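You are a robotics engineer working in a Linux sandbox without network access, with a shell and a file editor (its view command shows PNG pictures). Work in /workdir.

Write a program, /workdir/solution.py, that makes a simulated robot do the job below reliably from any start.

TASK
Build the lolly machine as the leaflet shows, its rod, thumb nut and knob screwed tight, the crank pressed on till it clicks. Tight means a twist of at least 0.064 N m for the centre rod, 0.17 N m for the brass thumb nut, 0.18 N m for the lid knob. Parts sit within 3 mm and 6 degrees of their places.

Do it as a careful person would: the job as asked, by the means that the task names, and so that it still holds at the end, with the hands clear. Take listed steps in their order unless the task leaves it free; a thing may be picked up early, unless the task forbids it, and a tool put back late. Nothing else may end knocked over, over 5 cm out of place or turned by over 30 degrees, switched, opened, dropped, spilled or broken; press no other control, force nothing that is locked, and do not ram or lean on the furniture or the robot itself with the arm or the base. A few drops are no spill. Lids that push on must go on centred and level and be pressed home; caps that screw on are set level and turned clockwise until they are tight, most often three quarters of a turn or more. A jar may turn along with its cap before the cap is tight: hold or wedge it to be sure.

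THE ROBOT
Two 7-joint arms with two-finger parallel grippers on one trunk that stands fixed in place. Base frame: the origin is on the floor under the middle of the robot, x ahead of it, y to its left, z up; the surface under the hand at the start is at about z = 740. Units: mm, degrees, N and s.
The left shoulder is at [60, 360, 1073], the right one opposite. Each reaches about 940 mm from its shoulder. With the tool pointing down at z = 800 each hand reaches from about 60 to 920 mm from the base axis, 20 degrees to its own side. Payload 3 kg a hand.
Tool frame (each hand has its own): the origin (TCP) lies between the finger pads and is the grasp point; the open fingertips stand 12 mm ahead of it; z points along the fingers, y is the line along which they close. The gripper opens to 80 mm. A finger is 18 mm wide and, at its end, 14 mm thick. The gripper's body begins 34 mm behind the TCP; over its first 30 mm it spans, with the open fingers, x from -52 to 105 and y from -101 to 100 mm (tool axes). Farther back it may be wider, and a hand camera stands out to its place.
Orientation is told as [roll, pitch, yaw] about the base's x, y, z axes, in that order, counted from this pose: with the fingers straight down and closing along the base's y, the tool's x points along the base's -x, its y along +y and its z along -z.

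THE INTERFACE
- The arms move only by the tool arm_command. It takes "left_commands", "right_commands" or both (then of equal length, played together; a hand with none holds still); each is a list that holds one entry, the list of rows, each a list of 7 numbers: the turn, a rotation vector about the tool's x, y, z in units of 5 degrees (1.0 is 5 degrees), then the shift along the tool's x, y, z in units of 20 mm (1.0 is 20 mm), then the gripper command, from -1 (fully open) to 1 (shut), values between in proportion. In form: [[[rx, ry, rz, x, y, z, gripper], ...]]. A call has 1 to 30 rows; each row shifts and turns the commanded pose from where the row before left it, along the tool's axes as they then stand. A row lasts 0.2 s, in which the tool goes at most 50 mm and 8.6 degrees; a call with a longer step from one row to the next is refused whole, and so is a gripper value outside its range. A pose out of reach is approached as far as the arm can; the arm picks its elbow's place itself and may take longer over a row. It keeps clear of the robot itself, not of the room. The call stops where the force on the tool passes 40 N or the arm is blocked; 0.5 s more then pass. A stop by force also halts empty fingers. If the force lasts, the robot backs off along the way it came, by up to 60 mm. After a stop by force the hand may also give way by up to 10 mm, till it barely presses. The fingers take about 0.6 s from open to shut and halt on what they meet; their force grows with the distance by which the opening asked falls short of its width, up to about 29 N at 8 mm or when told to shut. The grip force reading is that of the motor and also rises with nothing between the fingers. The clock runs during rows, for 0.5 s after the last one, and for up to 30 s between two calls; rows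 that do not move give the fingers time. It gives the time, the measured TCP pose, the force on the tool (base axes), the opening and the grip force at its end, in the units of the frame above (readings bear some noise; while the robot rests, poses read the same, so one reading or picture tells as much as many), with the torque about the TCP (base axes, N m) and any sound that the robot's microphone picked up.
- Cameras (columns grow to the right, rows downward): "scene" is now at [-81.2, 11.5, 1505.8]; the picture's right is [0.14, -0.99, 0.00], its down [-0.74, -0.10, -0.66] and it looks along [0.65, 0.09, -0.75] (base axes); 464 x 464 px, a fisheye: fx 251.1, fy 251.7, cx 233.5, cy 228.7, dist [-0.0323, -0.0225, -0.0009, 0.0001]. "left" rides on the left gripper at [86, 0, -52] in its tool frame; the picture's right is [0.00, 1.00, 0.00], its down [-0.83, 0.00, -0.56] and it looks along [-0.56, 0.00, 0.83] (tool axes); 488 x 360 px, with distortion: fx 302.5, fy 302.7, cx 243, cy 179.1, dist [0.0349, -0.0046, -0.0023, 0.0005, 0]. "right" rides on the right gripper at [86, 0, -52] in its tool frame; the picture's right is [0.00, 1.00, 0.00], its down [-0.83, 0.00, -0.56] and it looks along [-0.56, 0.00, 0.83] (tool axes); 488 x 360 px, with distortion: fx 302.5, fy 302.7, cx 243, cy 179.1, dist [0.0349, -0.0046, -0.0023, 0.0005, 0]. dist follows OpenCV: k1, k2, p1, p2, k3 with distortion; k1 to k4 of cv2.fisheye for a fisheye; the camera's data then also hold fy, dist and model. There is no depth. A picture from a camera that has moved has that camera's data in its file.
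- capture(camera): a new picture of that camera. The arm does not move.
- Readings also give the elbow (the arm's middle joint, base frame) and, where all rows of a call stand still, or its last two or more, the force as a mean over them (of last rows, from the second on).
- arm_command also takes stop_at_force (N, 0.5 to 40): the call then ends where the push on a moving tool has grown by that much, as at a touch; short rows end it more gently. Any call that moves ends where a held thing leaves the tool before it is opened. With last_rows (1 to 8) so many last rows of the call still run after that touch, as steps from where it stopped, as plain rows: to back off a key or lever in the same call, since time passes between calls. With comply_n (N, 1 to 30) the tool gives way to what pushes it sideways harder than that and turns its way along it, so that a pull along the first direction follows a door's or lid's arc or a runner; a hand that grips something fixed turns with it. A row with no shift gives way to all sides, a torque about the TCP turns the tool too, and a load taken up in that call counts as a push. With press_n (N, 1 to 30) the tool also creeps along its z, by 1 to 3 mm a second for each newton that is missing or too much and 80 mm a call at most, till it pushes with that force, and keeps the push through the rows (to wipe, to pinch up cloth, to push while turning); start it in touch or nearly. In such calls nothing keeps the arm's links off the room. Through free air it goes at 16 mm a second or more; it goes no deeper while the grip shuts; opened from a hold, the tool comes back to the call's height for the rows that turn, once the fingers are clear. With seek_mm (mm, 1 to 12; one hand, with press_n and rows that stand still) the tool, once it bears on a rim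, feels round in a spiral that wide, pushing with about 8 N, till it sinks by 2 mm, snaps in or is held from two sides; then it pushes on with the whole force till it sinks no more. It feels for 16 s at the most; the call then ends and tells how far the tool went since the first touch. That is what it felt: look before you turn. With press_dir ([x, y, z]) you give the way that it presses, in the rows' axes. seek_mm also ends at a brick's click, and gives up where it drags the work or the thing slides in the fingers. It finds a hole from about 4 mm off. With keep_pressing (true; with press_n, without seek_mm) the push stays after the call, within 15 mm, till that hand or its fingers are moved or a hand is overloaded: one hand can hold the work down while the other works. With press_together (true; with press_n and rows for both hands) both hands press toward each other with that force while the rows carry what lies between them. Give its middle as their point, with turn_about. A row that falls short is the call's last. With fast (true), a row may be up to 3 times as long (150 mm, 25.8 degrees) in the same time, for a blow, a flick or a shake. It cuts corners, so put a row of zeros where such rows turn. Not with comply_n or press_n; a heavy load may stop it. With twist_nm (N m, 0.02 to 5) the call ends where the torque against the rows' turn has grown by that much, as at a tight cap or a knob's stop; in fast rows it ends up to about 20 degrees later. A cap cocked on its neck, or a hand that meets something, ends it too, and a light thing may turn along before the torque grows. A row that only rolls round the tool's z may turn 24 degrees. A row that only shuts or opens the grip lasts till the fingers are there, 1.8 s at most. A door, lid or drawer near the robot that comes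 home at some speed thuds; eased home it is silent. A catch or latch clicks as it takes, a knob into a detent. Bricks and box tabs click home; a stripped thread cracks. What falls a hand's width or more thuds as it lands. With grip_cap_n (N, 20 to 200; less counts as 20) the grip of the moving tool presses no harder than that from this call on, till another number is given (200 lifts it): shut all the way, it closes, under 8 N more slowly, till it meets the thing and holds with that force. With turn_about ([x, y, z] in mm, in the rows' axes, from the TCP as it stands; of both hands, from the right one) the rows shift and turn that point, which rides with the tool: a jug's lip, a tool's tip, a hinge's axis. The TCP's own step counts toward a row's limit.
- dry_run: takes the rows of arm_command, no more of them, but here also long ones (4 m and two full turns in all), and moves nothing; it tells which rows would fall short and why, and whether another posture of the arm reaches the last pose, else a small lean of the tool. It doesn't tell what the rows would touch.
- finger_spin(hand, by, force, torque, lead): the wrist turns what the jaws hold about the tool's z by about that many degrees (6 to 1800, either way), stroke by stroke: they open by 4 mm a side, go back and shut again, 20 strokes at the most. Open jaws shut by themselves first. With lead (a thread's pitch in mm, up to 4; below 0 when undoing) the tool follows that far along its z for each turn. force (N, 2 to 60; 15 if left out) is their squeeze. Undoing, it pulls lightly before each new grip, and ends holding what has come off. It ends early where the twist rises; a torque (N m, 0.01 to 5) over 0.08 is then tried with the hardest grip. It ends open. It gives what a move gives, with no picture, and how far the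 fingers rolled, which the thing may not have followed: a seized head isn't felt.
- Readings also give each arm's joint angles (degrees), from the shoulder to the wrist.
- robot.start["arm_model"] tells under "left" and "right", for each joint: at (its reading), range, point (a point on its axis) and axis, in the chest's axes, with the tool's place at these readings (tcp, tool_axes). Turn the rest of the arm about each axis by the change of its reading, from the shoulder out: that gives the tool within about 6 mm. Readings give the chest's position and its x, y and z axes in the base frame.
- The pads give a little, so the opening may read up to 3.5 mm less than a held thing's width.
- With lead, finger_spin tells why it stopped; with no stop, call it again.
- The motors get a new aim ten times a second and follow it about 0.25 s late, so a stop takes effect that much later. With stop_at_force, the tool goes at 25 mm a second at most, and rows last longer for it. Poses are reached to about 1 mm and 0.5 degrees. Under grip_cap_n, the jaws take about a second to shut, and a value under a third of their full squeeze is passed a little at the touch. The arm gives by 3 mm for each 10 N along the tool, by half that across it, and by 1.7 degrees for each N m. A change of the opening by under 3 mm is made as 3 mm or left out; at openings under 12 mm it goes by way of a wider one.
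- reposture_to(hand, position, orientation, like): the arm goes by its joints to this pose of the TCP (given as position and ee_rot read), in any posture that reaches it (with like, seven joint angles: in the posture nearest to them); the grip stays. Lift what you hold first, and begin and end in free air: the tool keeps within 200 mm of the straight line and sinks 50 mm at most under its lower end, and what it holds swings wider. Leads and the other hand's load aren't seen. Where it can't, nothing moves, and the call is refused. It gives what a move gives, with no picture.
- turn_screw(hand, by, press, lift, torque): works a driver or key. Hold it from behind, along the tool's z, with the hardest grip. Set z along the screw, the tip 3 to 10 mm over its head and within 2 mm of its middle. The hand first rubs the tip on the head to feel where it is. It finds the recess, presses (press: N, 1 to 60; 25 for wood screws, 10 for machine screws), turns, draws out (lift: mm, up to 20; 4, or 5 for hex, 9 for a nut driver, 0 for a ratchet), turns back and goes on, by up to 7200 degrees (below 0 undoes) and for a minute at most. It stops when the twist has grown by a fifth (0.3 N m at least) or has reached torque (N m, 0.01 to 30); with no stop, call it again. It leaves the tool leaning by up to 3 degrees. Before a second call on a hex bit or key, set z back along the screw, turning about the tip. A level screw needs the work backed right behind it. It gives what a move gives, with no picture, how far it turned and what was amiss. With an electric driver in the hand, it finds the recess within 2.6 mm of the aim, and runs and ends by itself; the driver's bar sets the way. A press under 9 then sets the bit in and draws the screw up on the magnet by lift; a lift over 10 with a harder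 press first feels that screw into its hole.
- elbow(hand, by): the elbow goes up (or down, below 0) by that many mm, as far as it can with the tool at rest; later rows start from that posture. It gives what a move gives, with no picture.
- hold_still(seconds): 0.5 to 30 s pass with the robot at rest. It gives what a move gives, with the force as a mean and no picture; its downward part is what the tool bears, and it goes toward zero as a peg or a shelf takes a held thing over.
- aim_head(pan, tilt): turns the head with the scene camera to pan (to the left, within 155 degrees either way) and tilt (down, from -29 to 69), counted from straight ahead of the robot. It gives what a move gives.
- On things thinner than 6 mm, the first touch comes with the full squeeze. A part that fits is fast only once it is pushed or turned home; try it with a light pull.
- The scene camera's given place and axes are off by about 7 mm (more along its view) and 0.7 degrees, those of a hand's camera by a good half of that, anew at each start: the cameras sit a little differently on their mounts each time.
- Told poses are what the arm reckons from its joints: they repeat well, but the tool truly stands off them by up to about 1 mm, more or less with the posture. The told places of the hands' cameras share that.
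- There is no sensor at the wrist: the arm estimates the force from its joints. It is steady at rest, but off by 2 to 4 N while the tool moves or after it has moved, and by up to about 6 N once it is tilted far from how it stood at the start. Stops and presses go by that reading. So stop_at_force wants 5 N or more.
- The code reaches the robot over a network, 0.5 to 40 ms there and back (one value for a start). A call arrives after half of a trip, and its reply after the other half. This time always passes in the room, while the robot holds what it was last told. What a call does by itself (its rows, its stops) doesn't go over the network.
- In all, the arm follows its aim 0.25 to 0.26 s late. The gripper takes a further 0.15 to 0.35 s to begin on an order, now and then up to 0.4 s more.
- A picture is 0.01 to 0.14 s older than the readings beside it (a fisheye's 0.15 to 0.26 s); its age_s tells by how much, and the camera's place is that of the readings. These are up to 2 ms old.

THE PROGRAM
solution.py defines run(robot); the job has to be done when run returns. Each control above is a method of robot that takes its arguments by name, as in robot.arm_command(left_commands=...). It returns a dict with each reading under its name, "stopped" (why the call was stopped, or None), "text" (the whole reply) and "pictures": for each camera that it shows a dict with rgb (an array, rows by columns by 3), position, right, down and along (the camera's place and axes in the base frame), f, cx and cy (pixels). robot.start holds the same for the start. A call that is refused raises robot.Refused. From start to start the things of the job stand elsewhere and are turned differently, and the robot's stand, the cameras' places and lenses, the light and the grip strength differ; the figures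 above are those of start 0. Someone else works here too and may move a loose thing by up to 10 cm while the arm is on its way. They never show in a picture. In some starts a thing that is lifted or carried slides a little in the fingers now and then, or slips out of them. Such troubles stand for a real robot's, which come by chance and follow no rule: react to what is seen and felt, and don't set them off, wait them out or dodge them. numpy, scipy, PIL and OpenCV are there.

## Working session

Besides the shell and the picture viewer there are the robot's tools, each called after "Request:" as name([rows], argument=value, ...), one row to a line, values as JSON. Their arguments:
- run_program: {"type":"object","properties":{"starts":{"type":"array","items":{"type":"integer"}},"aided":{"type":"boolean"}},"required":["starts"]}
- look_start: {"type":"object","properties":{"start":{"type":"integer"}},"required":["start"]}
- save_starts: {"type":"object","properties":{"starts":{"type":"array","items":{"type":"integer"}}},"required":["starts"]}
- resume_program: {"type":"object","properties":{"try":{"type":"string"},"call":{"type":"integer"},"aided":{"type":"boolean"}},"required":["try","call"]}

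Start 0 reads:
clock: 0.0
left_position: [451.2, 258.9, 1031.9]
left_ee_rot: [0.0, 0.0, 0.0]
left_contact_force: [0.0, 0.0, 0.0]
left_wrist_torque: [0.0, 0.0, 0.0]
left_width: 80.0
left_grip_force: 0.0
left_joint angles: [6.6, -22.5, 7.7, 148.1, 3.6, 54.3, 11.6]
left_elbow: [14.0, 354.0, 1396.1]
right_position: [407.3, -49.9, 1060.9]
right_ee_rot: [0.0, 0.0, 0.0]
right_contact_force: [0.0, 0.0, 0.0]
right_wrist_torque: [0.0, 0.0, 0.0]
right_width: 80.0
right_grip_force: 0.1
right_joint angles: [35.7, -13.3, 5.8, 135.0, 1.6, 58.3, 40.5]
right_elbow: [61.0, -349.1, 1399.0]
chest position: [-0.1, -0.1, 1072.9]
chest axes: [[1.0, -0.0002, 0.0], [0.0002, 1.0, 0.0], [0.0, 0.0, 1.0]]
head pan, tilt: [7.9, 48.7]
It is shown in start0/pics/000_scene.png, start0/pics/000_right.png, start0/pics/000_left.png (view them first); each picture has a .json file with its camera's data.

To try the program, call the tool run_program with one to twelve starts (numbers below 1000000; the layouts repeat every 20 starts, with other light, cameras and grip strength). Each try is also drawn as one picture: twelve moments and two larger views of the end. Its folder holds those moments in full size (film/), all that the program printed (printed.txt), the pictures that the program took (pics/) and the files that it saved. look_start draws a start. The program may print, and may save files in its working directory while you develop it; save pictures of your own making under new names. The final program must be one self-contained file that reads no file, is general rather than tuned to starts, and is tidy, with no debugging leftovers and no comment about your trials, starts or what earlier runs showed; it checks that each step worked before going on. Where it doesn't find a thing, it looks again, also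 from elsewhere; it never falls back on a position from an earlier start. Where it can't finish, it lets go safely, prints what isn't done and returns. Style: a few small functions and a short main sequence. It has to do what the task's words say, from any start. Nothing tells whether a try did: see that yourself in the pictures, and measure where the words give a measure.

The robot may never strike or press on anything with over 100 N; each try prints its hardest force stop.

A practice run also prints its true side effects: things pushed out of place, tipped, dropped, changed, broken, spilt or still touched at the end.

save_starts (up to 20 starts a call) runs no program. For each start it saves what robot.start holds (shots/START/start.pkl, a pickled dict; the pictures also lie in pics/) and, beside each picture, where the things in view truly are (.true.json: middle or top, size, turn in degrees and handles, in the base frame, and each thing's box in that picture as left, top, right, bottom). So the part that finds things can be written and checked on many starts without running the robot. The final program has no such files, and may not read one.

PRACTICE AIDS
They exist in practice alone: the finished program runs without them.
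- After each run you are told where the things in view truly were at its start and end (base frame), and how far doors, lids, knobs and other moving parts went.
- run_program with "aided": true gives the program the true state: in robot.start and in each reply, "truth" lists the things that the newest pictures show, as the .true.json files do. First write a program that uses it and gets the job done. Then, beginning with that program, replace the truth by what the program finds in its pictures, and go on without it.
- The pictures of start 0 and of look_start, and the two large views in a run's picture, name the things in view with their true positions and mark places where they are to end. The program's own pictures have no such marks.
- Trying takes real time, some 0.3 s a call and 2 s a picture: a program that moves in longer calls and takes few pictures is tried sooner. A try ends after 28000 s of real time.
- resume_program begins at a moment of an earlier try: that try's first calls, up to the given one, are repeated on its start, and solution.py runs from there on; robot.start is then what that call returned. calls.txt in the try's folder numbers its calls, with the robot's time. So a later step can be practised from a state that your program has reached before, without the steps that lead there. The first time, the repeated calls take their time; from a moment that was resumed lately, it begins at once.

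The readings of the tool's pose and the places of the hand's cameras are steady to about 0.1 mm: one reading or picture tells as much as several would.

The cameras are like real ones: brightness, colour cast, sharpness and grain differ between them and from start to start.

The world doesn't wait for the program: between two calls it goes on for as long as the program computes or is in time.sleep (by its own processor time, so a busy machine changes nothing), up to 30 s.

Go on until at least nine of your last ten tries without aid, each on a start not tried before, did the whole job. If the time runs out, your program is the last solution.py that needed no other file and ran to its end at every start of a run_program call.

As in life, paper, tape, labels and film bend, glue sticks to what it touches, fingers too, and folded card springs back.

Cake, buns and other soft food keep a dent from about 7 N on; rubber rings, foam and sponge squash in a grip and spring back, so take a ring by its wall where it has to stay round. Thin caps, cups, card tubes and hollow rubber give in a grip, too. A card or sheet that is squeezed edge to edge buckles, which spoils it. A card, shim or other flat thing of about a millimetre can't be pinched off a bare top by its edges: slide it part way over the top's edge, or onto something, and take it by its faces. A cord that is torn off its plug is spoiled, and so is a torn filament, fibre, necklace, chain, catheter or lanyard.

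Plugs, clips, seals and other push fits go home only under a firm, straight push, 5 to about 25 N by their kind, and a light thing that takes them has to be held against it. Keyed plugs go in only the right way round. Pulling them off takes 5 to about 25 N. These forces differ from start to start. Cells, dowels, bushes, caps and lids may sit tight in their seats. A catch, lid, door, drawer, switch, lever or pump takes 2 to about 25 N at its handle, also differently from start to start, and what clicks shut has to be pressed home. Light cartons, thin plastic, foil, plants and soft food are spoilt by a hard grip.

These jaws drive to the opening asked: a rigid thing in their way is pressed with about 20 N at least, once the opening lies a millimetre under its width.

```bash
cd /workdir; ls -laR . | head -60; cat start0/pics/*.json
```

```text
.:
total 16
drwxr-xr-x  4 agent agent 4096 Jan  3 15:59 .
drwxr-xr-x 22 root  root  4096 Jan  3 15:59 ..
drwxr-xr-x  2 agent agent 4096 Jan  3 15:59 pics
drwxr-xr-x  3 agent agent 4096 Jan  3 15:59 start0

./pics:
total 8
drwxr-xr-x 2 agent agent 4096 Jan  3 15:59 .
drwxr-xr-x 4 agent agent 4096 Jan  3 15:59 ..

./start0:
total 12
drwxr-xr-x 3 agent agent 4096 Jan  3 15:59 .
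drwxr-xr-x 4 agent agent 4096 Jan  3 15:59 ..
drwxr-xr-x 2 agent agent 4096 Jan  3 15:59 pics

./start0/pics:
total 760
drwxr-xr-x 2 agent agent   4096 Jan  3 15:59 .
drwxr-xr-x 3 agent agent   4096 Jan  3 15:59 ..
-rw-r--r-- 1 agent agent    271 Jan  1  1970 000_left.json
-rw-r--r-- 1 agent agent 216480 Jan  1  1970 000_left.png
-rw-r--r-- 1 agent agent    271 Jan  1  1970 000_right.json
-rw-r--r-- 1 agent agent 225525 Jan  1  1970 000_right.png
-rw-r--r-- 1 agent agent    270 Jan  1  1970 000_scene.json
-rw-r--r-- 1 agent agent 309856 Jan  1  1970 000_scene.png
{"position": [365.7, 259.0, 1084.8], "right": [-0.0003, 1.0, -0.0002], "down": [0.8275, 0.0003, 0.5615], "along": [0.5615, -0.0, -0.8275], "f": 302.5, "cx": 243.0, "cy": 179.1, "fy": 302.7, "dist": [0.0349, -0.0046, -0.0023, 0.0005, 0], "model": "radial", "age_s": 0.088}{"position": [321.4, -51.2, 1113.0], "right": [-0.0006, 1.0, -0.0003], "down": [0.8271, 0.0007, 0.5621], "along": [0.5621, -0.0, -0.8271], "f": 302.5, "cx": 243.0, "cy": 179.1, "fy": 302.7, "dist": [0.0349, -0.0046, -0.0023, 0.0005, 0], "model": "radial", "age_s": 0.086}{"position": [-81.2, 11.5, 1505.8], "right": [0.1373, -0.9905, 0.0], "down": [-0.7442, -0.1032, -0.66], "along": [0.6537, 0.0906, -0.7513], "f": 251.1, "cx": 233.5, "cy": 228.7, "fy": 251.7, "dist": [-0.0323, -0.0225, -0.0009, 0.0001], "model": "fisheye", "age_s": 0.19}
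```

View /workdir/start0/pics/000_scene.png

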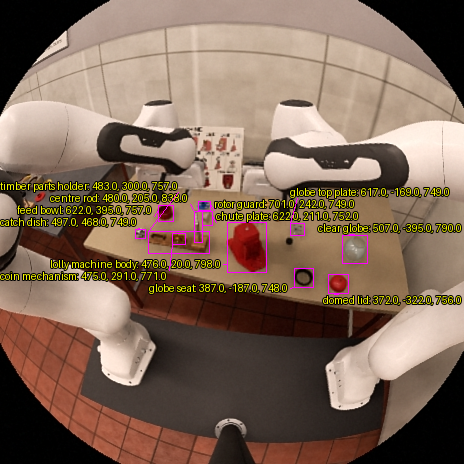

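View /workdir/start0/pics/000_right.png

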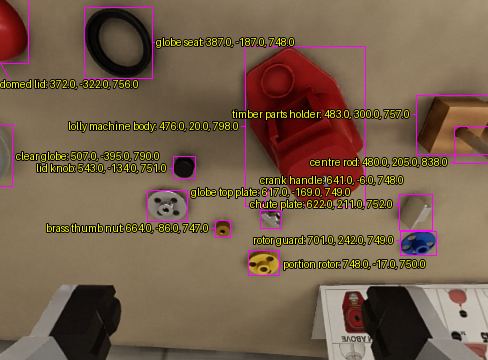

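View /workdir/start0/pics/000_left.png

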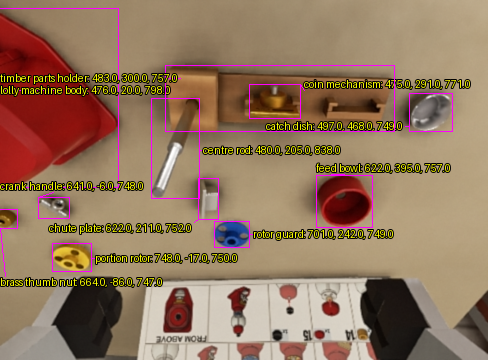

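Request:
save_starts(starts=[0,1,2,3,4,5,6,7,8,9,10,11,12,13,14,15,16,17,18,19])

```text
shots/0: start.pkl, pics/000_scene.true.json, pics/000_right.true.json, pics/000_left.true.json
shots/1: start.pkl, pics/000_scene.true.json, pics/000_right.true.json, pics/000_left.true.json
shots/2: start.pkl, pics/000_scene.true.json, pics/000_right.true.json, pics/000_left.true.json
shots/3: start.pkl, pics/000_scene.true.json, pics/000_right.true.json, pics/000_left.true.json
shots/4: start.pkl, pics/000_scene.true.json, pics/000_right.true.json, pics/000_left.true.json
shots/5: start.pkl, pics/000_scene.true.json, pics/000_right.true.json, pics/000_left.true.json
shots/6: start.pkl, pics/000_scene.true.json, pics/000_right.true.json, pics/000_left.true.json
shots/7: start.pkl, pics/000_scene.true.json, pics/000_right.true.json, pics/000_left.true.json
shots/8: start.pkl, pics/000_scene.true.json, pics/000_right.true.json, pics/000_left.true.json
shots/9: start.pkl, pics/000_scene.true.json, pics/000_right.true.json, pics/000_left.true.json
shots/10: start.pkl, pics/000_scene.true.json, pics/000_right.true.json, pics/000_left.true.json
shots/11: start.pkl, pics/000_scene.true.json, pics/000_right.true.json, pics/000_left.true.json
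shots/12: start.pkl, pics/000_scene.true.json, pics/000_right.true.json, pics/000_left.true.json
shots/13: start.pkl, pics/000_scene.true.json, pics/000_right.true.json, pics/000_left.true.json
shots/14: start.pkl, pics/000_scene.true.json, pics/000_right.true.json, pics/000_left.true.json
shots/15: start.pkl, pics/000_scene.true.json, pics/000_right.true.json, pics/000_left.true.json
shots/16: start.pkl, pics/000_scene.true.json, pics/000_right.true.json, pics/000_left.true.json
shots/17: start.pkl, pics/000_scene.true.json, pics/000_right.true.json, pics/000_left.true.json
shots/18: start.pkl, pics/000_scene.true.json, pics/000_right.true.json, pics/000_left.true.json
shots/19: start.pkl, pics/000_scene.true.json, pics/000_right.true.json, pics/000_left.true.json
```

Request:
look_start(start=1)

```text
clock: 0.0
left_position: [570.7, 289.6, 1022.1]
left_ee_rot: [0.0, -0.1, 0.0]
left_contact_force: [0.0, 0.0, 0.0]
left_wrist_torque: [0.0, 0.0, 0.0]
left_width: 79.9
left_grip_force: 0.0
left_joint angles: [5.4, -2.3, 2.5, 128.9, 0.1, 53.3, 7.8]
left_elbow: [129.1, 350.0, 1392.1]
right_position: [590.2, -163.7, 1094.6]
right_ee_rot: [0.0, 0.0, 0.0]
right_contact_force: [0.0, 0.0, 0.0]
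right_wrist_torque: [0.0, 0.0, 0.0]
right_width: 79.9
right_grip_force: 0.0
right_joint angles: [16.0, 2.0, 4.4, 112.5, -0.2, 65.5, 20.5]
right_elbow: [147.9, -327.9, 1385.9]
chest position: [-0.0, -0.1, 1072.9]
chest axes: [[1.0, -0.0001, 0.0], [0.0001, 1.0, 0.0], [0.0, 0.0, 1.0]]
head pan, tilt: [-20.1, 68.8]
pictures: runs/002_start1/pics/000_scene.png, runs/002_start1/pics/000_right.png, runs/002_start1/pics/000_left.png
```

```bash
cd /workdir; cat shots/0/pics/000_scene.true.json; echo; cat shots/0/pics/000_right.true.json; echo; python3 -c "
import pickle
d=pickle.load(open('shots/0/start.pkl','rb'))
for k,v in d.items():
    if k=='pictures':
        for c,p in v.items(): print(c,{a:(b if a!='rgb' else b.shape) for a,b in p.items()})
    else: print(k,':',v)
"; nproc; free -g; python3 -V; pip list 2>/dev/null
```

```text
{"time_s": 0.0, "things": [{"name": "lolly machine body", "centre": [476.0, 20.0, 798.0], "size": [116.0, 170.0, 117.0], "yaw": -58.0, "tilt": 0, "foot_top_z": [740.0, 857.0], "box": [227, 222, 266, 272]}, {"name": "catch dish", "centre": [497.0, 468.0, 749.0], "size": [42.0, 41.0, 18.0], "yaw": -68.0, "tilt": 0, "foot_top_z": [740.0, 758.0], "box": [135, 229, 145, 238]}, {"name": "chute plate", "centre": [622.0, 211.0, 752.0], "size": [50.0, 22.0, 28.0], "yaw": 173.0, "tilt": 16, "foot_top_z": [735.0, 768.0], "box": [202, 211, 212, 225]}, {"name": "coin mechanism", "centre": [475.0, 291.0, 771.0], "size": [50.0, 46.0, 24.0], "yaw": -92.0, "tilt": 92, "foot_top_z": [747.0, 794.0], "box": [172, 233, 185, 244]}, {"name": "feed bowl", "centre": [622.0, 395.0, 757.0], "size": [65.0, 65.0, 33.0], "yaw": -34.0, "tilt": 0, "foot_top_z": [740.0, 773.0], "box": [158, 205, 173, 221]}, {"name": "portion rotor", "centre": [748.0, -17.0, 750.0], "size": [55.0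, 55.0, 20.0], "yaw": 176.0, "tilt": 0, "foot_top_z": [740.0, 760.0]}, {"name": "rotor guard", "centre": [701.0, 242.0, 749.0], "size": [55.0, 55.0, 17.0], "yaw": 65.0, "tilt": 0, "foot_top_z": [740.0, 757.0], "box": [198, 201, 210, 210]}, {"name": "globe seat", "centre": [387.0, -187.0, 748.0], "size": [68.0, 68.0, 16.0], "yaw": 73.0, "tilt": 0, "foot_top_z": [740.0, 756.0], "box": [294, 268, 313, 287]}, {"name": "clear globe", "centre": [507.0, -395.0, 790.0], "size": [100.0, 100.0, 100.0], "yaw": 104.0, "tilt": 0, "foot_top_z": [740.0, 840.0], "box": [342, 235, 367, 263]}, {"name": "globe top plate", "centre": [617.0, -169.0, 749.0], "size": [60.0, 60.0, 17.0], "yaw": -135.0, "tilt": 0, "foot_top_z": [740.0, 757.0], "box": [290, 223, 304, 235]}, {"name": "domed lid", "centre": [372.0, -322.0, 756.0], "size": [68.0, 68.0, 32.0], "yaw": 22.0, "tilt": 0, "foot_top_z": [740.0, 772.0], "box": [328, 274, 348, 293]}, {"name": "crank handle", "centre": [641.0, -6.0, 748.0], "size": [40.0, 16.0, 22.0], "yaw": 41.0, "tilt": 104, "foot_top_z": [737.0, 758.0]}, {"name": "centre rod", "centre": [480.0, 205.0, 838.0], "size": [12.0, 12.0, 184.0], "yaw": -92.0, "tilt": 0, "foot_top_z": [746.0, 930.0], "box": [194, 211, 202, 242]}, {"name": "brass thumb nut", "centre": [664.0, -86.0, 747.0], "size": [24.0, 24.0, 14.0], "yaw": 147.0, "tilt": 0, "foot_top_z": [740.0, 754.0]}, {"name": "lid knob", "centre": [543.0, -134.0, 751.0], "size": [28.0, 28.0, 21.0], "yaw": 8.0, "tilt": 0, "foot_top_z": [740.0, 761.0]}, {"name": "timber parts holder", "centre": [483.0, 300.0, 757.0], "size": [240.0, 60.0, 35.0], "yaw": -92.0, "tilt": 0, "foot_top_z": [740.0, 775.0], "box": [148, 231, 209, 253]}]}
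{"time_s": 0.0, "things": [{"name": "lolly machine body", "centre": [476.0, 20.0, 798.0], "size": [116.0, 170.0, 117.0], "yaw": -58.0, "tilt": 0, "foot_top_z": [740.0, 857.0], "box": [245, 46, 365, 206]}, {"name": "catch dish", "centre": [497.0, 468.0, 749.0], "size": [42.0, 41.0, 18.0], "yaw": -68.0, "tilt": 0, "foot_top_z": [740.0, 758.0]}, {"name": "chute plate", "centre": [622.0, 211.0, 752.0], "size": [50.0, 22.0, 28.0], "yaw": 173.0, "tilt": 16, "foot_top_z": [735.0, 768.0], "box": [399, 194, 432, 230]}, {"name": "coin mechanism", "centre": [475.0, 291.0, 771.0], "size": [50.0, 46.0, 24.0], "yaw": -92.0, "tilt": 92, "foot_top_z": [747.0, 794.0]}, {"name": "feed bowl", "centre": [622.0, 395.0, 757.0], "size": [65.0, 65.0, 33.0], "yaw": -34.0, "tilt": 0, "foot_top_z": [740.0, 773.0]}, {"name": "portion rotor", "centre": [748.0, -17.0, 750.0], "size": [55.0, 55.0, 20.0], "yaw": 176.0, "tilt": 0, "foot_top_z": [740.0, 760.0], "box": [248, 250, 279, 275]}, {"name": "rotor guard", "centre": [701.0, 242.0, 749.0], "size": [55.0, 55.0, 17.0], "yaw": 65.0, "tilt": 0, "foot_top_z": [740.0, 757.0], "box": [400, 231, 436, 255]}, {"name": "globe seat", "centre": [387.0, -187.0, 748.0], "size": [68.0, 68.0, 16.0], "yaw": 73.0, "tilt": 0, "foot_top_z": [740.0, 756.0], "box": [84, 7, 152, 78]}, {"name": "clear globe", "centre": [507.0, -395.0, 790.0], "size": [100.0, 100.0, 100.0], "yaw": 104.0, "tilt": 0, "foot_top_z": [740.0, 840.0], "box": [-7, 124, 12, 186]}, {"name": "globe top plate", "centre": [617.0, -169.0, 749.0], "size": [60.0, 60.0, 17.0], "yaw": -135.0, "tilt": 0, "foot_top_z": [740.0, 757.0], "box": [147, 190, 187, 221]}, {"name": "domed lid", "centre": [372.0, -322.0, 756.0], "size": [68.0, 68.0, 32.0], "yaw": 22.0, "tilt": 0, "foot_top_z": [740.0, 772.0], "box": [-9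, -8, 28, 63]}, {"name": "crank handle", "centre": [641.0, -6.0, 748.0], "size": [40.0, 16.0, 22.0], "yaw": 41.0, "tilt": 104, "foot_top_z": [737.0, 758.0], "box": [260, 210, 281, 228]}, {"name": "centre rod", "centre": [480.0, 205.0, 838.0], "size": [12.0, 12.0, 184.0], "yaw": -92.0, "tilt": 0, "foot_top_z": [746.0, 930.0], "box": [454, 126, 493, 163]}, {"name": "brass thumb nut", "centre": [664.0, -86.0, 747.0], "size": [24.0, 24.0, 14.0], "yaw": 147.0, "tilt": 0, "foot_top_z": [740.0, 754.0], "box": [215, 220, 230, 237]}, {"name": "lid knob", "centre": [543.0, -134.0, 751.0], "size": [28.0, 28.0, 21.0], "yaw": 8.0, "tilt": 0, "foot_top_z": [740.0, 761.0], "box": [173, 156, 195, 178]}, {"name": "timber parts holder", "centre": [483.0, 300.0, 757.0], "size": [240.0, 60.0, 35.0], "yaw": -92.0, "tilt": 0, "foot_top_z": [740.0, 775.0], "box": [416, 95, 494, 154]}]}
stopped : None
text : clock: 0.0
left_position: [451.2, 258.9, 1031.9]
left_ee_rot: [0.0, 0.0, 0.0]
left_contact_force: [0.0, 0.0, 0.0]
left_wrist_torque: [0.0, 0.0, 0.0]
left_width: 80.0
left_grip_force: 0.0
left_joint angles: [6.6, -22.5, 7.7, 148.1, 3.6, 54.3, 11.6]
left_elbow: [14.0, 354.0, 1396.1]
right_position: [407.3, -49.9, 1060.9]
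right_ee_rot: [0.0, 0.0, 0.0]
right_contact_force: [0.0, 0.0, 0.0]
right_wrist_torque: [0.0, 0.0, 0.0]
right_width: 80.0
right_grip_force: 0.1
right_joint angles: [35.7, -13.3, 5.8, 135.0, 1.6, 58.3, 40.5]
right_elbow: [61.0, -349.1, 1399.0]
chest position: [-0.1, -0.1, 1072.9]
chest axes: [[1.0, -0.0002, 0.0], [0.0002, 1.0, 0.0], [0.0, 0.0, 1.0]]
head pan, tilt: [7.9, 48.7]
clock : 0.0
left_position : [451.2, 258.9, 1031.9]
left_ee_rot : [0.0, 0.0, 0.0]
left_contact_force : [0.0, 0.0, 0.0]
left_wrist_torque : [0.0, 0.0, 0.0]
left_width : 80.0
left_grip_force : 0.0
left_joint angles : [6.6, -22.5, 7.7, 148.1, 3.6, 54.3, 11.6]
left_elbow : [14.0, 354.0, 1396.1]
right_position : [407.3, -49.9, 1060.9]
right_ee_rot : [0.0, 0.0, 0.0]
right_contact_force : [0.0, 0.0, 0.0]
right_wrist_torque : [0.0, 0.0, 0.0]
right_width : 80.0
right_grip_force : 0.1
right_joint angles : [35.7, -13.3, 5.8, 135.0, 1.6, 58.3, 40.5]
right_elbow : [61.0, -349.1, 1399.0]
chest position : [-0.1, -0.1, 1072.9]
chest axes : [[1.0, -0.0002, 0.0], [0.0002, 1.0, 0.0], [0.0, 0.0, 1.0]]
head pan, tilt : [7.9, 48.7]
scene {'position': array([ -81.2,   11.5, 1505.8]), 'right': array([ 0.1373, -0.9905,  0.    ]), 'down': array([-0.7442, -0.1032, -0.66  ]), 'along': array([ 0.6537,  0.0906, -0.7513]), 'f': 251.1, 'cx': 233.5, 'cy': 228.7, 'fy': 251.7, 'dist': array([-0.0323, -0.0225, -0.0009,  0.0001]), 'model': 'fisheye', 'age_s': 0.19, 'rgb': (464, 464, 3)}
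right {'position': array([ 321.4,  -51.2, 1113. ]), 'right': array([-6.e-04,  1.e+00, -3.e-04]), 'down': array([8.271e-01, 7.000e-04, 5.621e-01]), 'along': array([ 0.5621, -0.    , -0.8271]), 'f': 302.5, 'cx': 243.0, 'cy': 179.1, 'fy': 302.7, 'dist': array([ 0.0349, -0.0046, -0.0023,  0.0005,  0.    ]), 'model': 'radial', 'age_s': 0.086, 'rgb': (360, 488, 3)}
left {'position': array([ 365.7,  259. , 1084.8]), 'right': array([-3.e-04,  1.e+00, -2.e-04]), 'down': array([8.275e-01, 3.000e-04, 5.615e-01]), 'along': array([ 0.5615, -0.    , -0.8275]), 'f': 302.5, 'cx': 243.0, 'cy': 179.1, 'fy': 302.7, 'dist': array([ 0.0349, -0.0046, -0.0023,  0.0005,  0.    ]), 'model': 'radial', 'age_s': 0.088, 'rgb': (360, 488, 3)}
arm_model : {'left': {'at': [6.62, -22.5, 7.67, 148.12, 3.6, 54.27, 11.61], 'range': [[-164.0, 164.0], [-99.0, 99.0], [-164.0, 164.0], [6.0, 174.0], [-164.0, 164.0], [-33.0, 179.0], [-209.0, 119.0]], 'point': [[60.0, 360.0, 0.0], [60.0, 360.0, 0.0], [-60.1, 373.9, 291.9], [13.6, 354.3, 323.2], [365.0, 276.8, 165.7], [365.0, 276.8, 165.7], [451.2, 259.2, 58.7]], 'axis': [[0.0, 0.0, -1.0], [0.1152, 0.9933, 0.0], [0.3801, -0.0441, -0.9239], [0.2367, 0.9702, 0.0511], [-0.795, 0.1632, 0.5842], [0.2012, 0.9796, 0.0001], [0.0003, -0.0001, 1.0]], 'slides': [False, False, False, False, False, False, False], 'tcp': [451.2, 259.2, -41.3], 'tool_axes': [[-1.0, -0.0001, 0.0003], [-0.0001, 1.0, 0.0001], [-0.0003, 0.0001, -1.0]]}, 'right': {'at': [35.73, -13.33, 5.79, 134.98, 1.56, 58.29, 40.53], 'range': [[-164.0, 164.0], [-99.0, 99.0], [-164.0, 164.0], [6.0, 174.0], [-164.0, 164.0], [-33.0, 179.0], [-209.0, 119.0]], 'point': [[60.0, -360.0, 0.0], [60.0, -360.0, 0.0], [0.8, -402.6, 307.5], [60.8, -349.2, 326.4], [340.5, -106.9, 194.7], [340.5, -106.9, 194.7], [407.4, -49.7, 87.8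]], 'axis': [[0.0, 0.0, 1.0], [-0.584, 0.8118, 0.0], [-0.1872, -0.1347, 0.973], [-0.6608, 0.7502, -0.0233], [0.6465, 0.553, -0.5256], [-0.6501, 0.7598, -0.0001], [0.0001, 0.0, -1.0]], 'slides': [False, False, False, False, False, False, False], 'tcp': [407.4, -49.7, -12.2], 'tool_axes': [[-1.0, -0.0002, -0.0001], [-0.0003, 1.0, 0.0], [0.0001, 0.0, -1.0]]}}
2
               total        used        free      shared  buff/cache   available
Mem:               3           0           3           0           0           3
Swap:              0           0           0
Python 3.13.15
```

View /workdir/runs/002_start1/pics/000_scene.png

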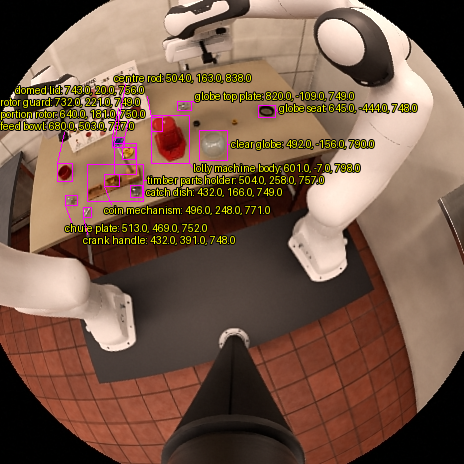

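```bash
cd /workdir; python3 -c "
import numpy, scipy, cv2, PIL
print(numpy.__version__, scipy.__version__, cv2.__version__, PIL.__version__)
"; python3 -c "import matplotlib; print('mpl')"; python3 -c "import torch"; python3 -c "import sklearn"; python3 -c "import numba"; which gcc g++ cc
python3 - <<'E'
import json,glob,pickle
import numpy as np
T={}
for s in range(20):
    th={}
    for f in glob.glob(f'shots/{s}/pics/*.true.json'):
        for t in json.load(open(f))['things']: th[t['name']]=t
    T[s]=th
names=sorted({n for s in T for n in T[s]})
for n in names:
    print(n)
    print('  ',' | '.join(f"{s}:{T[s][n]['centre'][0]:.0f},{T[s][n]['centre'][1]:.0f},{T[s][n]['centre'][2]:.0f} y{T[s][n]['yaw']:.0f} t{T[s][n]['tilt']}" if n in T[s] else f'{s}:-' for s in T))
    print('   sizes',{tuple(T[s][n]['size']) for s in T if n in T[s]})
for s in range(20):
    d=pickle.load(open(f'shots/{s}/start.pkl','rb'))
    print(s,d['left_position'],d['right_position'],d['head pan, tilt'],d['chest position'],d['pictures']['left']['f'],d['pictures']['left']['dist'], d['pictures']['left']['rgb'].shape)
E
```

```text
2.3.5 1.16.1 4.12.0 12.3.0
brass thumb nut
   0:664,-86,747 y147 t0 | 1:620,-285,747 y-82 t0 | 2:460,-156,747 y-55 t0 | 3:560,10,747 y148 t0 | 4:483,-509,747 y-171 t0 | 5:622,-207,747 y-12 t0 | 6:- | 7:475,78,747 y-16 t0 | 8:602,147,747 y-65 t0 | 9:- | 10:556,-52,747 y97 t0 | 11:679,13,747 y37 t0 | 12:381,-20,747 y-101 t0 | 13:576,-47,747 y74 t0 | 14:681,-66,747 y-37 t0 | 15:- | 16:483,-148,747 y10 t0 | 17:- | 18:367,64,747 y-80 t0 | 19:824,-149,747 y114 t0
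   sizes {(24.0, 24.0, 14.0)}
catch dish
   0:497,468,749 y-68 t0 | 1:432,166,749 y-12 t0 | 2:795,-144,749 y-37 t0 | 3:326,78,749 y-36 t0 | 4:706,-11,749 y85 t0 | 5:549,-174,749 y-84 t0 | 6:389,-102,749 y44 t0 | 7:302,265,749 y-53 t0 | 8:681,11,749 y19 t0 | 9:338,343,749 y-113 t0 | 10:444,173,749 y-175 t0 | 11:498,113,749 y-43 t0 | 12:573,252,749 y5 t0 | 13:423,-106,749 y97 t0 | 14:577,175,749 y173 t0 | 15:674,-48,749 y155 t0 | 16:565,58,749 y53 t0 | 17:404,51,749 y-12 t0 | 18:696,479,749 y-59 t0 | 19:559,367,749 y-28 t0
   sizes {(42.0, 41.0, 18.0)}
centre rod
   0:480,205,838 y-92 t0 | 1:504,163,838 y-90 t0 | 2:506,84,838 y-89 t0 | 3:380,168,838 y-88 t0 | 4:469,29,838 y-90 t0 | 5:416,99,838 y-97 t0 | 6:371,136,838 y-86 t0 | 7:394,145,838 y-99 t0 | 8:498,153,838 y-91 t0 | 9:412,208,838 y-92 t0 | 10:398,296,838 y-103 t0 | 11:489,208,838 y-95 t0 | 12:380,191,838 y-90 t0 | 13:425,150,838 y-80 t0 | 14:385,101,838 y-101 t0 | 15:407,113,838 y-104 t0 | 16:435,76,838 y-77 t0 | 17:455,218,838 y-93 t0 | 18:431,274,838 y-91 t0 | 19:420,126,838 y-64 t0
   sizes {(12.0, 12.0, 184.0)}
chute plate
   0:622,211,752 y173 t16 | 1:513,469,752 y-124 t16 | 2:447,-15,752 y-41 t16 | 3:490,416,752 y-93 t16 | 4:578,168,752 y-159 t16 | 5:443,9,752 y88 t16 | 6:322,-3,752 y23 t16 | 7:343,47,752 y37 t16 | 8:524,426,752 y125 t16 | 9:465,126,752 y94 t16 | 10:638,326,752 y-82 t16 | 11:568,297,752 y-98 t16 | 12:436,75,752 y-126 t16 | 13:386,418,752 y96 t16 | 14:568,95,752 y-52 t16 | 15:614,80,752 y12 t16 | 16:626,203,752 y162 t16 | 17:569,368,752 y-74 t16 | 18:425,155,752 y14 t16 | 19:683,225,752 y66 t16
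   sizes {(50.0, 22.0, 28.0)}
clear globe
   0:507,-395,790 y104 t0 | 1:492,-156,790 y-135 t0 | 2:784,-305,790 y-35 t0 | 3:534,-349,790 y-178 t0 | 4:584,-509,790 y-80 t0 | 5:554,-363,790 y8 t0 | 6:538,-422,790 y121 t0 | 7:586,-435,790 y-48 t0 | 8:604,-370,790 y108 t0 | 9:490,-426,790 y123 t0 | 10:684,-270,790 y107 t0 | 11:814,-253,790 y109 t0 | 12:499,-153,790 y166 t0 | 13:670,-297,790 y-75 t0 | 14:658,-480,790 y-166 t0 | 15:498,-477,790 y99 t0 | 16:742,-307,790 y-105 t0 | 17:660,-364,790 y-95 t0 | 18:709,-289,790 y32 t0 | 19:584,-291,790 y-169 t0
   sizes {(100.0, 100.0, 100.0)}
coin mechanism
   0:475,291,771 y-92 t92 | 1:496,248,771 y-90 t92 | 2:496,169,771 y-89 t92 | 3:368,252,771 y-88 t92 | 4:461,114,771 y-90 t92 | 5:418,185,771 y-97 t92 | 6:357,221,771 y-86 t92 | 7:399,230,771 y-99 t92 | 8:492,238,771 y-91 t92 | 9:406,293,771 y-92 t92 | 10:409,381,771 y-103 t92 | 11:488,294,771 y-95 t92 | 12:372,276,771 y-90 t92 | 13:402,232,771 y-80 t92 | 14:393,186,771 y-101 t92 | 15:420,197,771 y-104 t92 | 16:407,157,771 y-77 t92 | 17:452,303,771 y-93 t92 | 18:424,360,771 y-91 t92 | 19:376,199,771 y-64 t92
   sizes {(50.0, 46.0, 24.0)}
crank handle
   0:641,-6,748 y41 t104 | 1:432,391,748 y-43 t104 | 2:602,342,748 y103 t104 | 3:589,136,748 y-105 t104 | 4:575,-70,748 y54 t104 | 5:639,129,748 y-147 t104 | 6:- | 7:574,108,748 y89 t104 | 8:729,96,748 y-49 t104 | 9:415,41,748 y137 t104 | 10:655,393,748 y-62 t104 | 11:462,-21,748 y158 t104 | 12:658,188,748 y-3 t104 | 13:655,291,748 y-13 t104 | 14:- | 15:585,19,748 y50 t104 | 16:419,434,748 y128 t104 | 17:- | 18:578,253,748 y-145 t104 | 19:475,45,748 y-103 t104
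   sizes {(40.0, 16.0, 22.0)}
domed lid
   0:372,-322,756 y22 t0 | 1:743,20,756 y-93 t0 | 2:668,-139,756 y87 t0 | 3:391,-96,756 y-2 t0 | 4:818,-403,756 y-84 t0 | 5:763,-192,756 y-47 t0 | 6:613,-223,756 y-2 t0 | 7:278,-168,756 y-7 t0 | 8:788,-121,756 y48 t0 | 9:646,101,756 y3 t0 | 10:672,-103,756 y150 t0 | 11:665,-230,756 y-49 t0 | 12:785,-33,756 y110 t0 | 13:712,4,756 y-106 t0 | 14:626,-298,756 y77 t0 | 15:544,-350,756 y-30 t0 | 16:548,-249,756 y158 t0 | 17:457,-227,756 y24 t0 | 18:416,-91,756 y-83 t0 | 19:710,-387,756 y130 t0
   sizes {(68.0, 68.0, 32.0)}
feed bowl
   0:622,395,757 y-34 t0 | 1:680,503,757 y-4 t0 | 2:712,156,757 y-131 t0 | 3:585,419,757 y179 t0 | 4:689,105,757 y52 t0 | 5:587,370,757 y168 t0 | 6:483,158,757 y-63 t0 | 7:321,-50,757 y-129 t0 | 8:611,382,757 y-34 t0 | 9:671,369,757 y134 t0 | 10:556,163,757 y-90 t0 | 11:700,134,757 y13 t0 | 12:654,264,757 y-23 t0 | 13:557,410,757 y148 t0 | 14:682,269,757 y153 t0 | 15:705,187,757 y54 t0 | 16:508,394,757 y85 t0 | 17:581,459,757 y92 t0 | 18:552,456,757 y73 t0 | 19:375,25,757 y-69 t0
   sizes {(65.0, 65.0, 33.0)}
globe seat
   0:387,-187,748 y73 t0 | 1:645,-444,748 y151 t0 | 2:589,-395,748 y45 t0 | 3:599,-164,748 y-81 t0 | 4:446,-280,748 y-50 t0 | 5:415,-95,748 y-53 t0 | 6:500,-124,748 y-180 t0 | 7:396,-206,748 y26 t0 | 8:815,-227,748 y-173 t0 | 9:667,-277,748 y48 t0 | 10:834,-76,748 y23 t0 | 11:658,-71,748 y112 t0 | 12:597,-344,748 y-151 t0 | 13:382,36,748 y-148 t0 | 14:357,-434,748 y49 t0 | 15:384,20,748 y-30 t0 | 16:383,-222,748 y-23 t0 | 17:796,-163,748 y165 t0 | 18:572,-47,748 y118 t0 | 19:483,-405,748 y-76 t0
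   sizes {(68.0, 68.0, 16.0)}
globe top plate
   0:617,-169,749 y-135 t0 | 1:820,-109,749 y73 t0 | 2:721,-442,749 y49 t0 | 3:693,-323,749 y-88 t0 | 4:498,-143,749 y154 t0 | 5:465,-213,749 y136 t0 | 6:508,-235,749 y-171 t0 | 7:427,-308,749 y153 t0 | 8:615,-158,749 y131 t0 | 9:564,-229,749 y-70 t0 | 10:411,-76,749 y95 t0 | 11:548,-193,749 y116 t0 | 12:812,-188,749 y-63 t0 | 13:571,-127,749 y-151 t0 | 14:477,-397,749 y128 t0 | 15:327,-444,749 y149 t0 | 16:427,-350,749 y-139 t0 | 17:354,-171,749 y33 t0 | 18:427,-244,749 y-66 t0 | 19:503,-73,749 y76 t0
   sizes {(60.0, 60.0, 17.0)}
lid knob
   0:543,-134,751 y8 t0 | 1:667,-132,751 y133 t0 | 2:569,-163,751 y-50 t0 | 3:601,74,751 y-29 t0 | 4:591,-344,751 y6 t0 | 5:676,-229,751 y36 t0 | 6:306,-293,751 y174 t0 | 7:431,-384,751 y80 t0 | 8:491,-145,751 y-61 t0 | 9:573,129,751 y11 t0 | 10:494,-192,751 y130 t0 | 11:386,-158,751 y8 t0 | 12:478,-19,751 y59 t0 | 13:675,-107,751 y176 t0 | 14:367,-69,751 y-105 t0 | 15:543,-255,751 y34 t0 | 16:453,-80,751 y-150 t0 | 17:- | 18:- | 19:-
   sizes {(28.0, 28.0, 21.0)}
lolly machine body
   0:476,20,798 y-58 t0 | 1:601,-7,798 y-88 t0 | 2:647,-18,798 y-94 t0 | 3:754,-83,798 y53 t0 | 4:701,-252,798 y-101 t0 | 5:599,-26,798 y-43 t0 | 6:661,-79,798 y-99 t0 | 7:506,-50,798 y-102 t0 | 8:519,20,798 y60 t0 | 9:572,-66,798 y-170 t0 | 10:811,85,798 y84 t0 | 11:698,364,798 y151 t0 | 12:583,88,798 y-96 t0 | 13:547,132,798 y-2 t0 | 14:515,-107,798 y117 t0 | 15:511,-135,798 y-86 t0 | 16:636,-106,798 y93 t0 | 17:668,20,798 y-161 t0 | 18:589,87,798 y-90 t0 | 19:688,-52,798 y85 t0
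   sizes {(116.0, 170.0, 117.0)}
lolly machine leaflet
   0:- | 1:- | 2:- | 3:- | 4:- | 5:- | 6:826,314,873 y-78 t0 | 7:- | 8:- | 9:- | 10:- | 11:- | 12:- | 13:- | 14:- | 15:- | 16:843,173,873 y-92 t0 | 17:935,325,873 y-89 t0 | 18:904,230,873 y-88 t0 | 19:-
   sizes {(420.0, 193.0, 265.0)}
portion rotor
   0:748,-17,750 y176 t0 | 1:640,181,750 y-3 t0 | 2:670,299,750 y-35 t0 | 3:524,301,750 y138 t0 | 4:695,-96,750 y-165 t0 | 5:742,255,750 y-21 t0 | 6:602,157,750 y-152 t0 | 7:550,-234,750 y-1 t0 | 8:706,338,750 y-85 t0 | 9:662,223,750 y-48 t0 | 10:448,19,750 y118 t0 | 11:758,-109,750 y-163 t0 | 12:658,-47,750 y62 t0 | 13:691,154,750 y-88 t0 | 14:700,3,750 y-26 t0 | 15:754,-158,750 y61 t0 | 16:286,-28,750 y-33 t0 | 17:539,212,750 y95 t0 | 18:654,203,750 y-149 t0 | 19:611,99,750 y-32 t0
   sizes {(55.0, 55.0, 20.0)}
rotor guard
   0:701,242,749 y65 t0 | 1:732,221,749 y-27 t0 | 2:425,176,749 y2 t0 | 3:524,149,749 y-86 t0 | 4:814,123,749 y86 t0 | 5:555,207,749 y-109 t0 | 6:472,-18,749 y29 t0 | 7:503,179,749 y-91 t0 | 8:699,176,749 y142 t0 | 9:543,403,749 y-176 t0 | 10:626,54,749 y-148 t0 | 11:419,286,749 y-80 t0 | 12:618,397,749 y-72 t0 | 13:663,434,749 y179 t0 | 14:510,309,749 y-130 t0 | 15:553,187,749 y-123 t0 | 16:608,332,749 y95 t0 | 17:740,202,749 y87 t0 | 18:687,338,749 y-64 t0 | 19:507,465,749 y-60 t0
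   sizes {(55.0, 55.0, 17.0)}
timber parts holder
   0:483,300,757 y-92 t0 | 1:504,258,757 y-90 t0 | 2:505,179,757 y-89 t0 | 3:376,263,757 y-88 t0 | 4:469,124,757 y-90 t0 | 5:428,194,757 y-97 t0 | 6:365,231,757 y-86 t0 | 7:409,239,757 y-99 t0 | 8:501,248,757 y-91 t0 | 9:415,302,757 y-92 t0 | 10:420,389,757 y-103 t0 | 11:497,303,757 y-95 t0 | 12:381,286,757 y-90 t0 | 13:409,243,757 y-80 t0 | 14:403,194,757 y-101 t0 | 15:431,205,757 y-104 t0 | 16:- | 17:461,313,757 y-93 t0 | 18:433,369,757 y-91 t0 | 19:379,212,757 y-64 t0
   sizes {(240.0, 60.0, 35.0)}
0 [451.2, 258.9, 1031.9] [407.3, -49.9, 1060.9] [7.9, 48.7] [-0.1, -0.1, 1072.9] 302.5 [ 0.0349 -0.0046 -0.0023  0.0005  0.    ] (360, 488, 3)
1 [570.7, 289.6, 1022.1] [590.2, -163.7, 1094.6] [-20.1, 68.8] [-0.0, -0.1, 1072.9] 302.5 [ 0.0349 -0.0046 -0.0023  0.0005  0.    ] (360, 488, 3)
2 [538.4, 193.2, 1046.7] [533.2, -237.6, 1043.0] [-5.0, 39.8] [-0.0, 0.0, 1073.0] 302.5 [ 0.0349 -0.0046 -0.0023  0.0005  0.    ] (360, 488, 3)
3 [495.7, 281.3, 1050.4] [473.8, -212.9, 1084.3] [1.8, 41.9] [-0.1, -0.0, 1073.1] 302.5 [ 0.0349 -0.0046 -0.0023  0.0005  0.    ] (360, 488, 3)
4 [607.2, 159.0, 1016.5] [478.2, -307.5, 1037.6] [-32.0, 67.4] [-0.0, -0.0, 1073.2] 302.5 [ 0.0349 -0.0046 -0.0023  0.0005  0.    ] (360, 488, 3)
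5 [463.1, 220.8, 1114.6] [497.5, -174.5, 1105.7] [10.7, 52.4] [0.0, -0.0, 1073.2] 302.5 [ 0.0349 -0.0046 -0.0023  0.0005  0.    ] (360, 488, 3)
6 [492.0, 196.3, 1045.1] [477.4, -247.5, 1087.3] [-3.2, 43.1] [0.1, 0.0, 1073.1] 302.5 [ 0.0349 -0.0046 -0.0023  0.0005  0.    ] (360, 488, 3)
7 [513.2, 311.2, 1070.4] [618.0, -191.7, 1112.7] [-2.6, 55.0] [0.1, -0.3, 1073.0] 302.5 [ 0.0349 -0.0046 -0.0023  0.0005  0.    ] (360, 488, 3)
8 [567.9, 323.6, 1059.4] [573.5, -167.9, 1123.9] [3.4, 35.2] [-0.1, 0.1, 1072.9] 302.5 [ 0.0349 -0.0046 -0.0023  0.0005  0.    ] (360, 488, 3)
9 [505.0, 355.2, 1041.8] [670.3, -123.0, 1098.0] [6.3, 38.1] [-0.0, 0.2, 1073.0] 302.5 [ 0.0349 -0.0046 -0.0023  0.0005  0.    ] (360, 488, 3)
10 [455.0, 377.5, 1118.2] [409.4, -31.7, 1089.2] [-6.9, 45.3] [-0.1, 0.2, 1073.0] 302.5 [ 0.0349 -0.0046 -0.0023  0.0005  0.    ] (360, 488, 3)
11 [442.0, 431.9, 1062.7] [606.7, 36.5, 1099.3] [11.5, 38.9] [0.0, 0.1, 1072.9] 302.5 [ 0.0349 -0.0046 -0.0023  0.0005  0.    ] (360, 488, 3)
12 [448.3, 378.8, 1047.6] [405.7, -62.2, 1061.4] [-14.5, 28.5] [0.2, -0.0, 1073.2] 302.5 [ 0.0349 -0.0046 -0.0023  0.0005  0.    ] (360, 488, 3)
13 [436.5, 356.2, 1065.5] [407.1, -51.9, 1070.2] [-3.1, 52.5] [0.0, -0.2, 1072.9] 302.5 [ 0.0349 -0.0046 -0.0023  0.0005  0.    ] (360, 488, 3)
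14 [526.3, 245.6, 1072.1] [615.4, -314.2, 1065.1] [-15.0, 47.5] [0.1, 0.1, 1073.0] 302.5 [ 0.0349 -0.0046 -0.0023  0.0005  0.    ] (360, 488, 3)
15 [487.1, 213.7, 1042.4] [592.0, -359.9, 1057.2] [-18.5, 47.0] [0.1, 0.1, 1073.1] 302.5 [ 0.0349 -0.0046 -0.0023  0.0005  0.    ] (360, 488, 3)
16 [640.1, 202.1, 1050.9] [547.5, -282.7, 1107.6] [-19.4, 37.8] [0.1, 0.0, 1073.3] 302.5 [ 0.0349 -0.0046 -0.0023  0.0005  0.    ] (360, 488, 3)
17 [526.4, 333.2, 1021.5] [653.6, -156.5, 1023.1] [10.7, 52.6] [0.1, -0.1, 1072.9] 302.5 [ 0.0349 -0.0046 -0.0023  0.0005  0.    ] (360, 488, 3)
18 [395.6, 346.3, 1106.3] [636.8, -37.7, 1053.7] [-16.9, 64.4] [-0.1, 0.1, 1072.9] 302.5 [ 0.0349 -0.0046 -0.0023  0.0005  0.    ] (360, 488, 3)
19 [429.7, 310.5, 1113.2] [659.5, -197.0, 1121.2] [7.9, 52.8] [-0.1, -0.2, 1073.0] 302.5 [ 0.0349 -0.0046 -0.0023  0.0005  0.    ] (360, 488, 3)Traceback (most recent call last):
  File "<string>", line 1, in <module>
    import matplotlib; print('mpl')
    ^^^^^^^^^^^^^^^^^
ModuleNotFoundError: No module named 'matplotlib'
Traceback (most recent call last):
  File "<string>", line 1, in <module>
    import torch
ModuleNotFoundError: No module named 'torch'
Traceback (most recent call last):
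  File "<string>", line 1, in <module>
    import sklearn
ModuleNotFoundError: No module named 'sklearn'
Traceback (most recent call last):
  File "<string>", line 1, in <module>
    import numba
ModuleNotFoundError: No module named 'numba'
which: no gcc in (/usr/local/sbin:/usr/local/bin:/usr/sbin:/usr/bin:/sbin:/bin)
which: no g++ in (/usr/local/sbin:/usr/local/bin:/usr/sbin:/usr/bin:/sbin:/bin)
which: no cc in (/usr/local/sbin:/usr/local/bin:/usr/sbin:/usr/bin:/sbin:/bin)
```

```bash
cd /workdir; mkdir -p tmp; cat > tools.py <<'E'
import cv2, numpy as np, sys, json, glob, os
def montage(files, cols, out, scale=1.0, crop=None, labels=True):
    ims=[]
    for f in files:
        im=cv2.imread(f) if isinstance(f,str) else f
        if crop: im=im[crop[1]:crop[3],crop[0]:crop[2]]
        im=cv2.resize(im,None,fx=scale,fy=scale,interpolation=cv2.INTER_CUBIC if scale>1 else cv2.INTER_AREA)
        if labels and isinstance(f,str): cv2.putText(im,os.path.basename(f)[:-4],(3,12),0,0.4,(0,255,255),1)
        ims.append(im)
    h=max(i.shape[0] for i in ims); w=max(i.shape[1] for i in ims)
    rows=(len(ims)+cols-1)//cols
    M=np.zeros((rows*h,cols*w,3),np.uint8)
    for k,i in enumerate(ims):
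        M[k//cols*h:k//cols*h+i.shape[0],k%cols*w:k%cols*w+i.shape[1]]=i
    cv2.imwrite(out,M)
if __name__=='__main__':
    cols=int(sys.argv[1]); scale=float(sys.argv[2]); montage(sys.argv[4:],cols,sys.argv[3],scale)
E
ls shots/0/pics; python3 tools.py 4 1 tmp/m.png shots/{2,3,6,8,9,16,17,18}/pics/000_scene.png; cat shots/16/pics/000_scene.true.json | tr '{' '\n' | grep leaflet
```

```text
000_left.json
000_left.png
000_left.true.json
000_right.json
000_right.png
000_right.true.json
000_scene.json
000_scene.png
000_scene.true.json
"name": "lolly machine leaflet", "centre": [843.0, 173.0, 873.0], "size": [420.0, 193.0, 265.0], "yaw": -92.0, "tilt": 0, "foot_top_z": [740.0, 1005.0], "box": [79, 198, 176, 288]}]}
```

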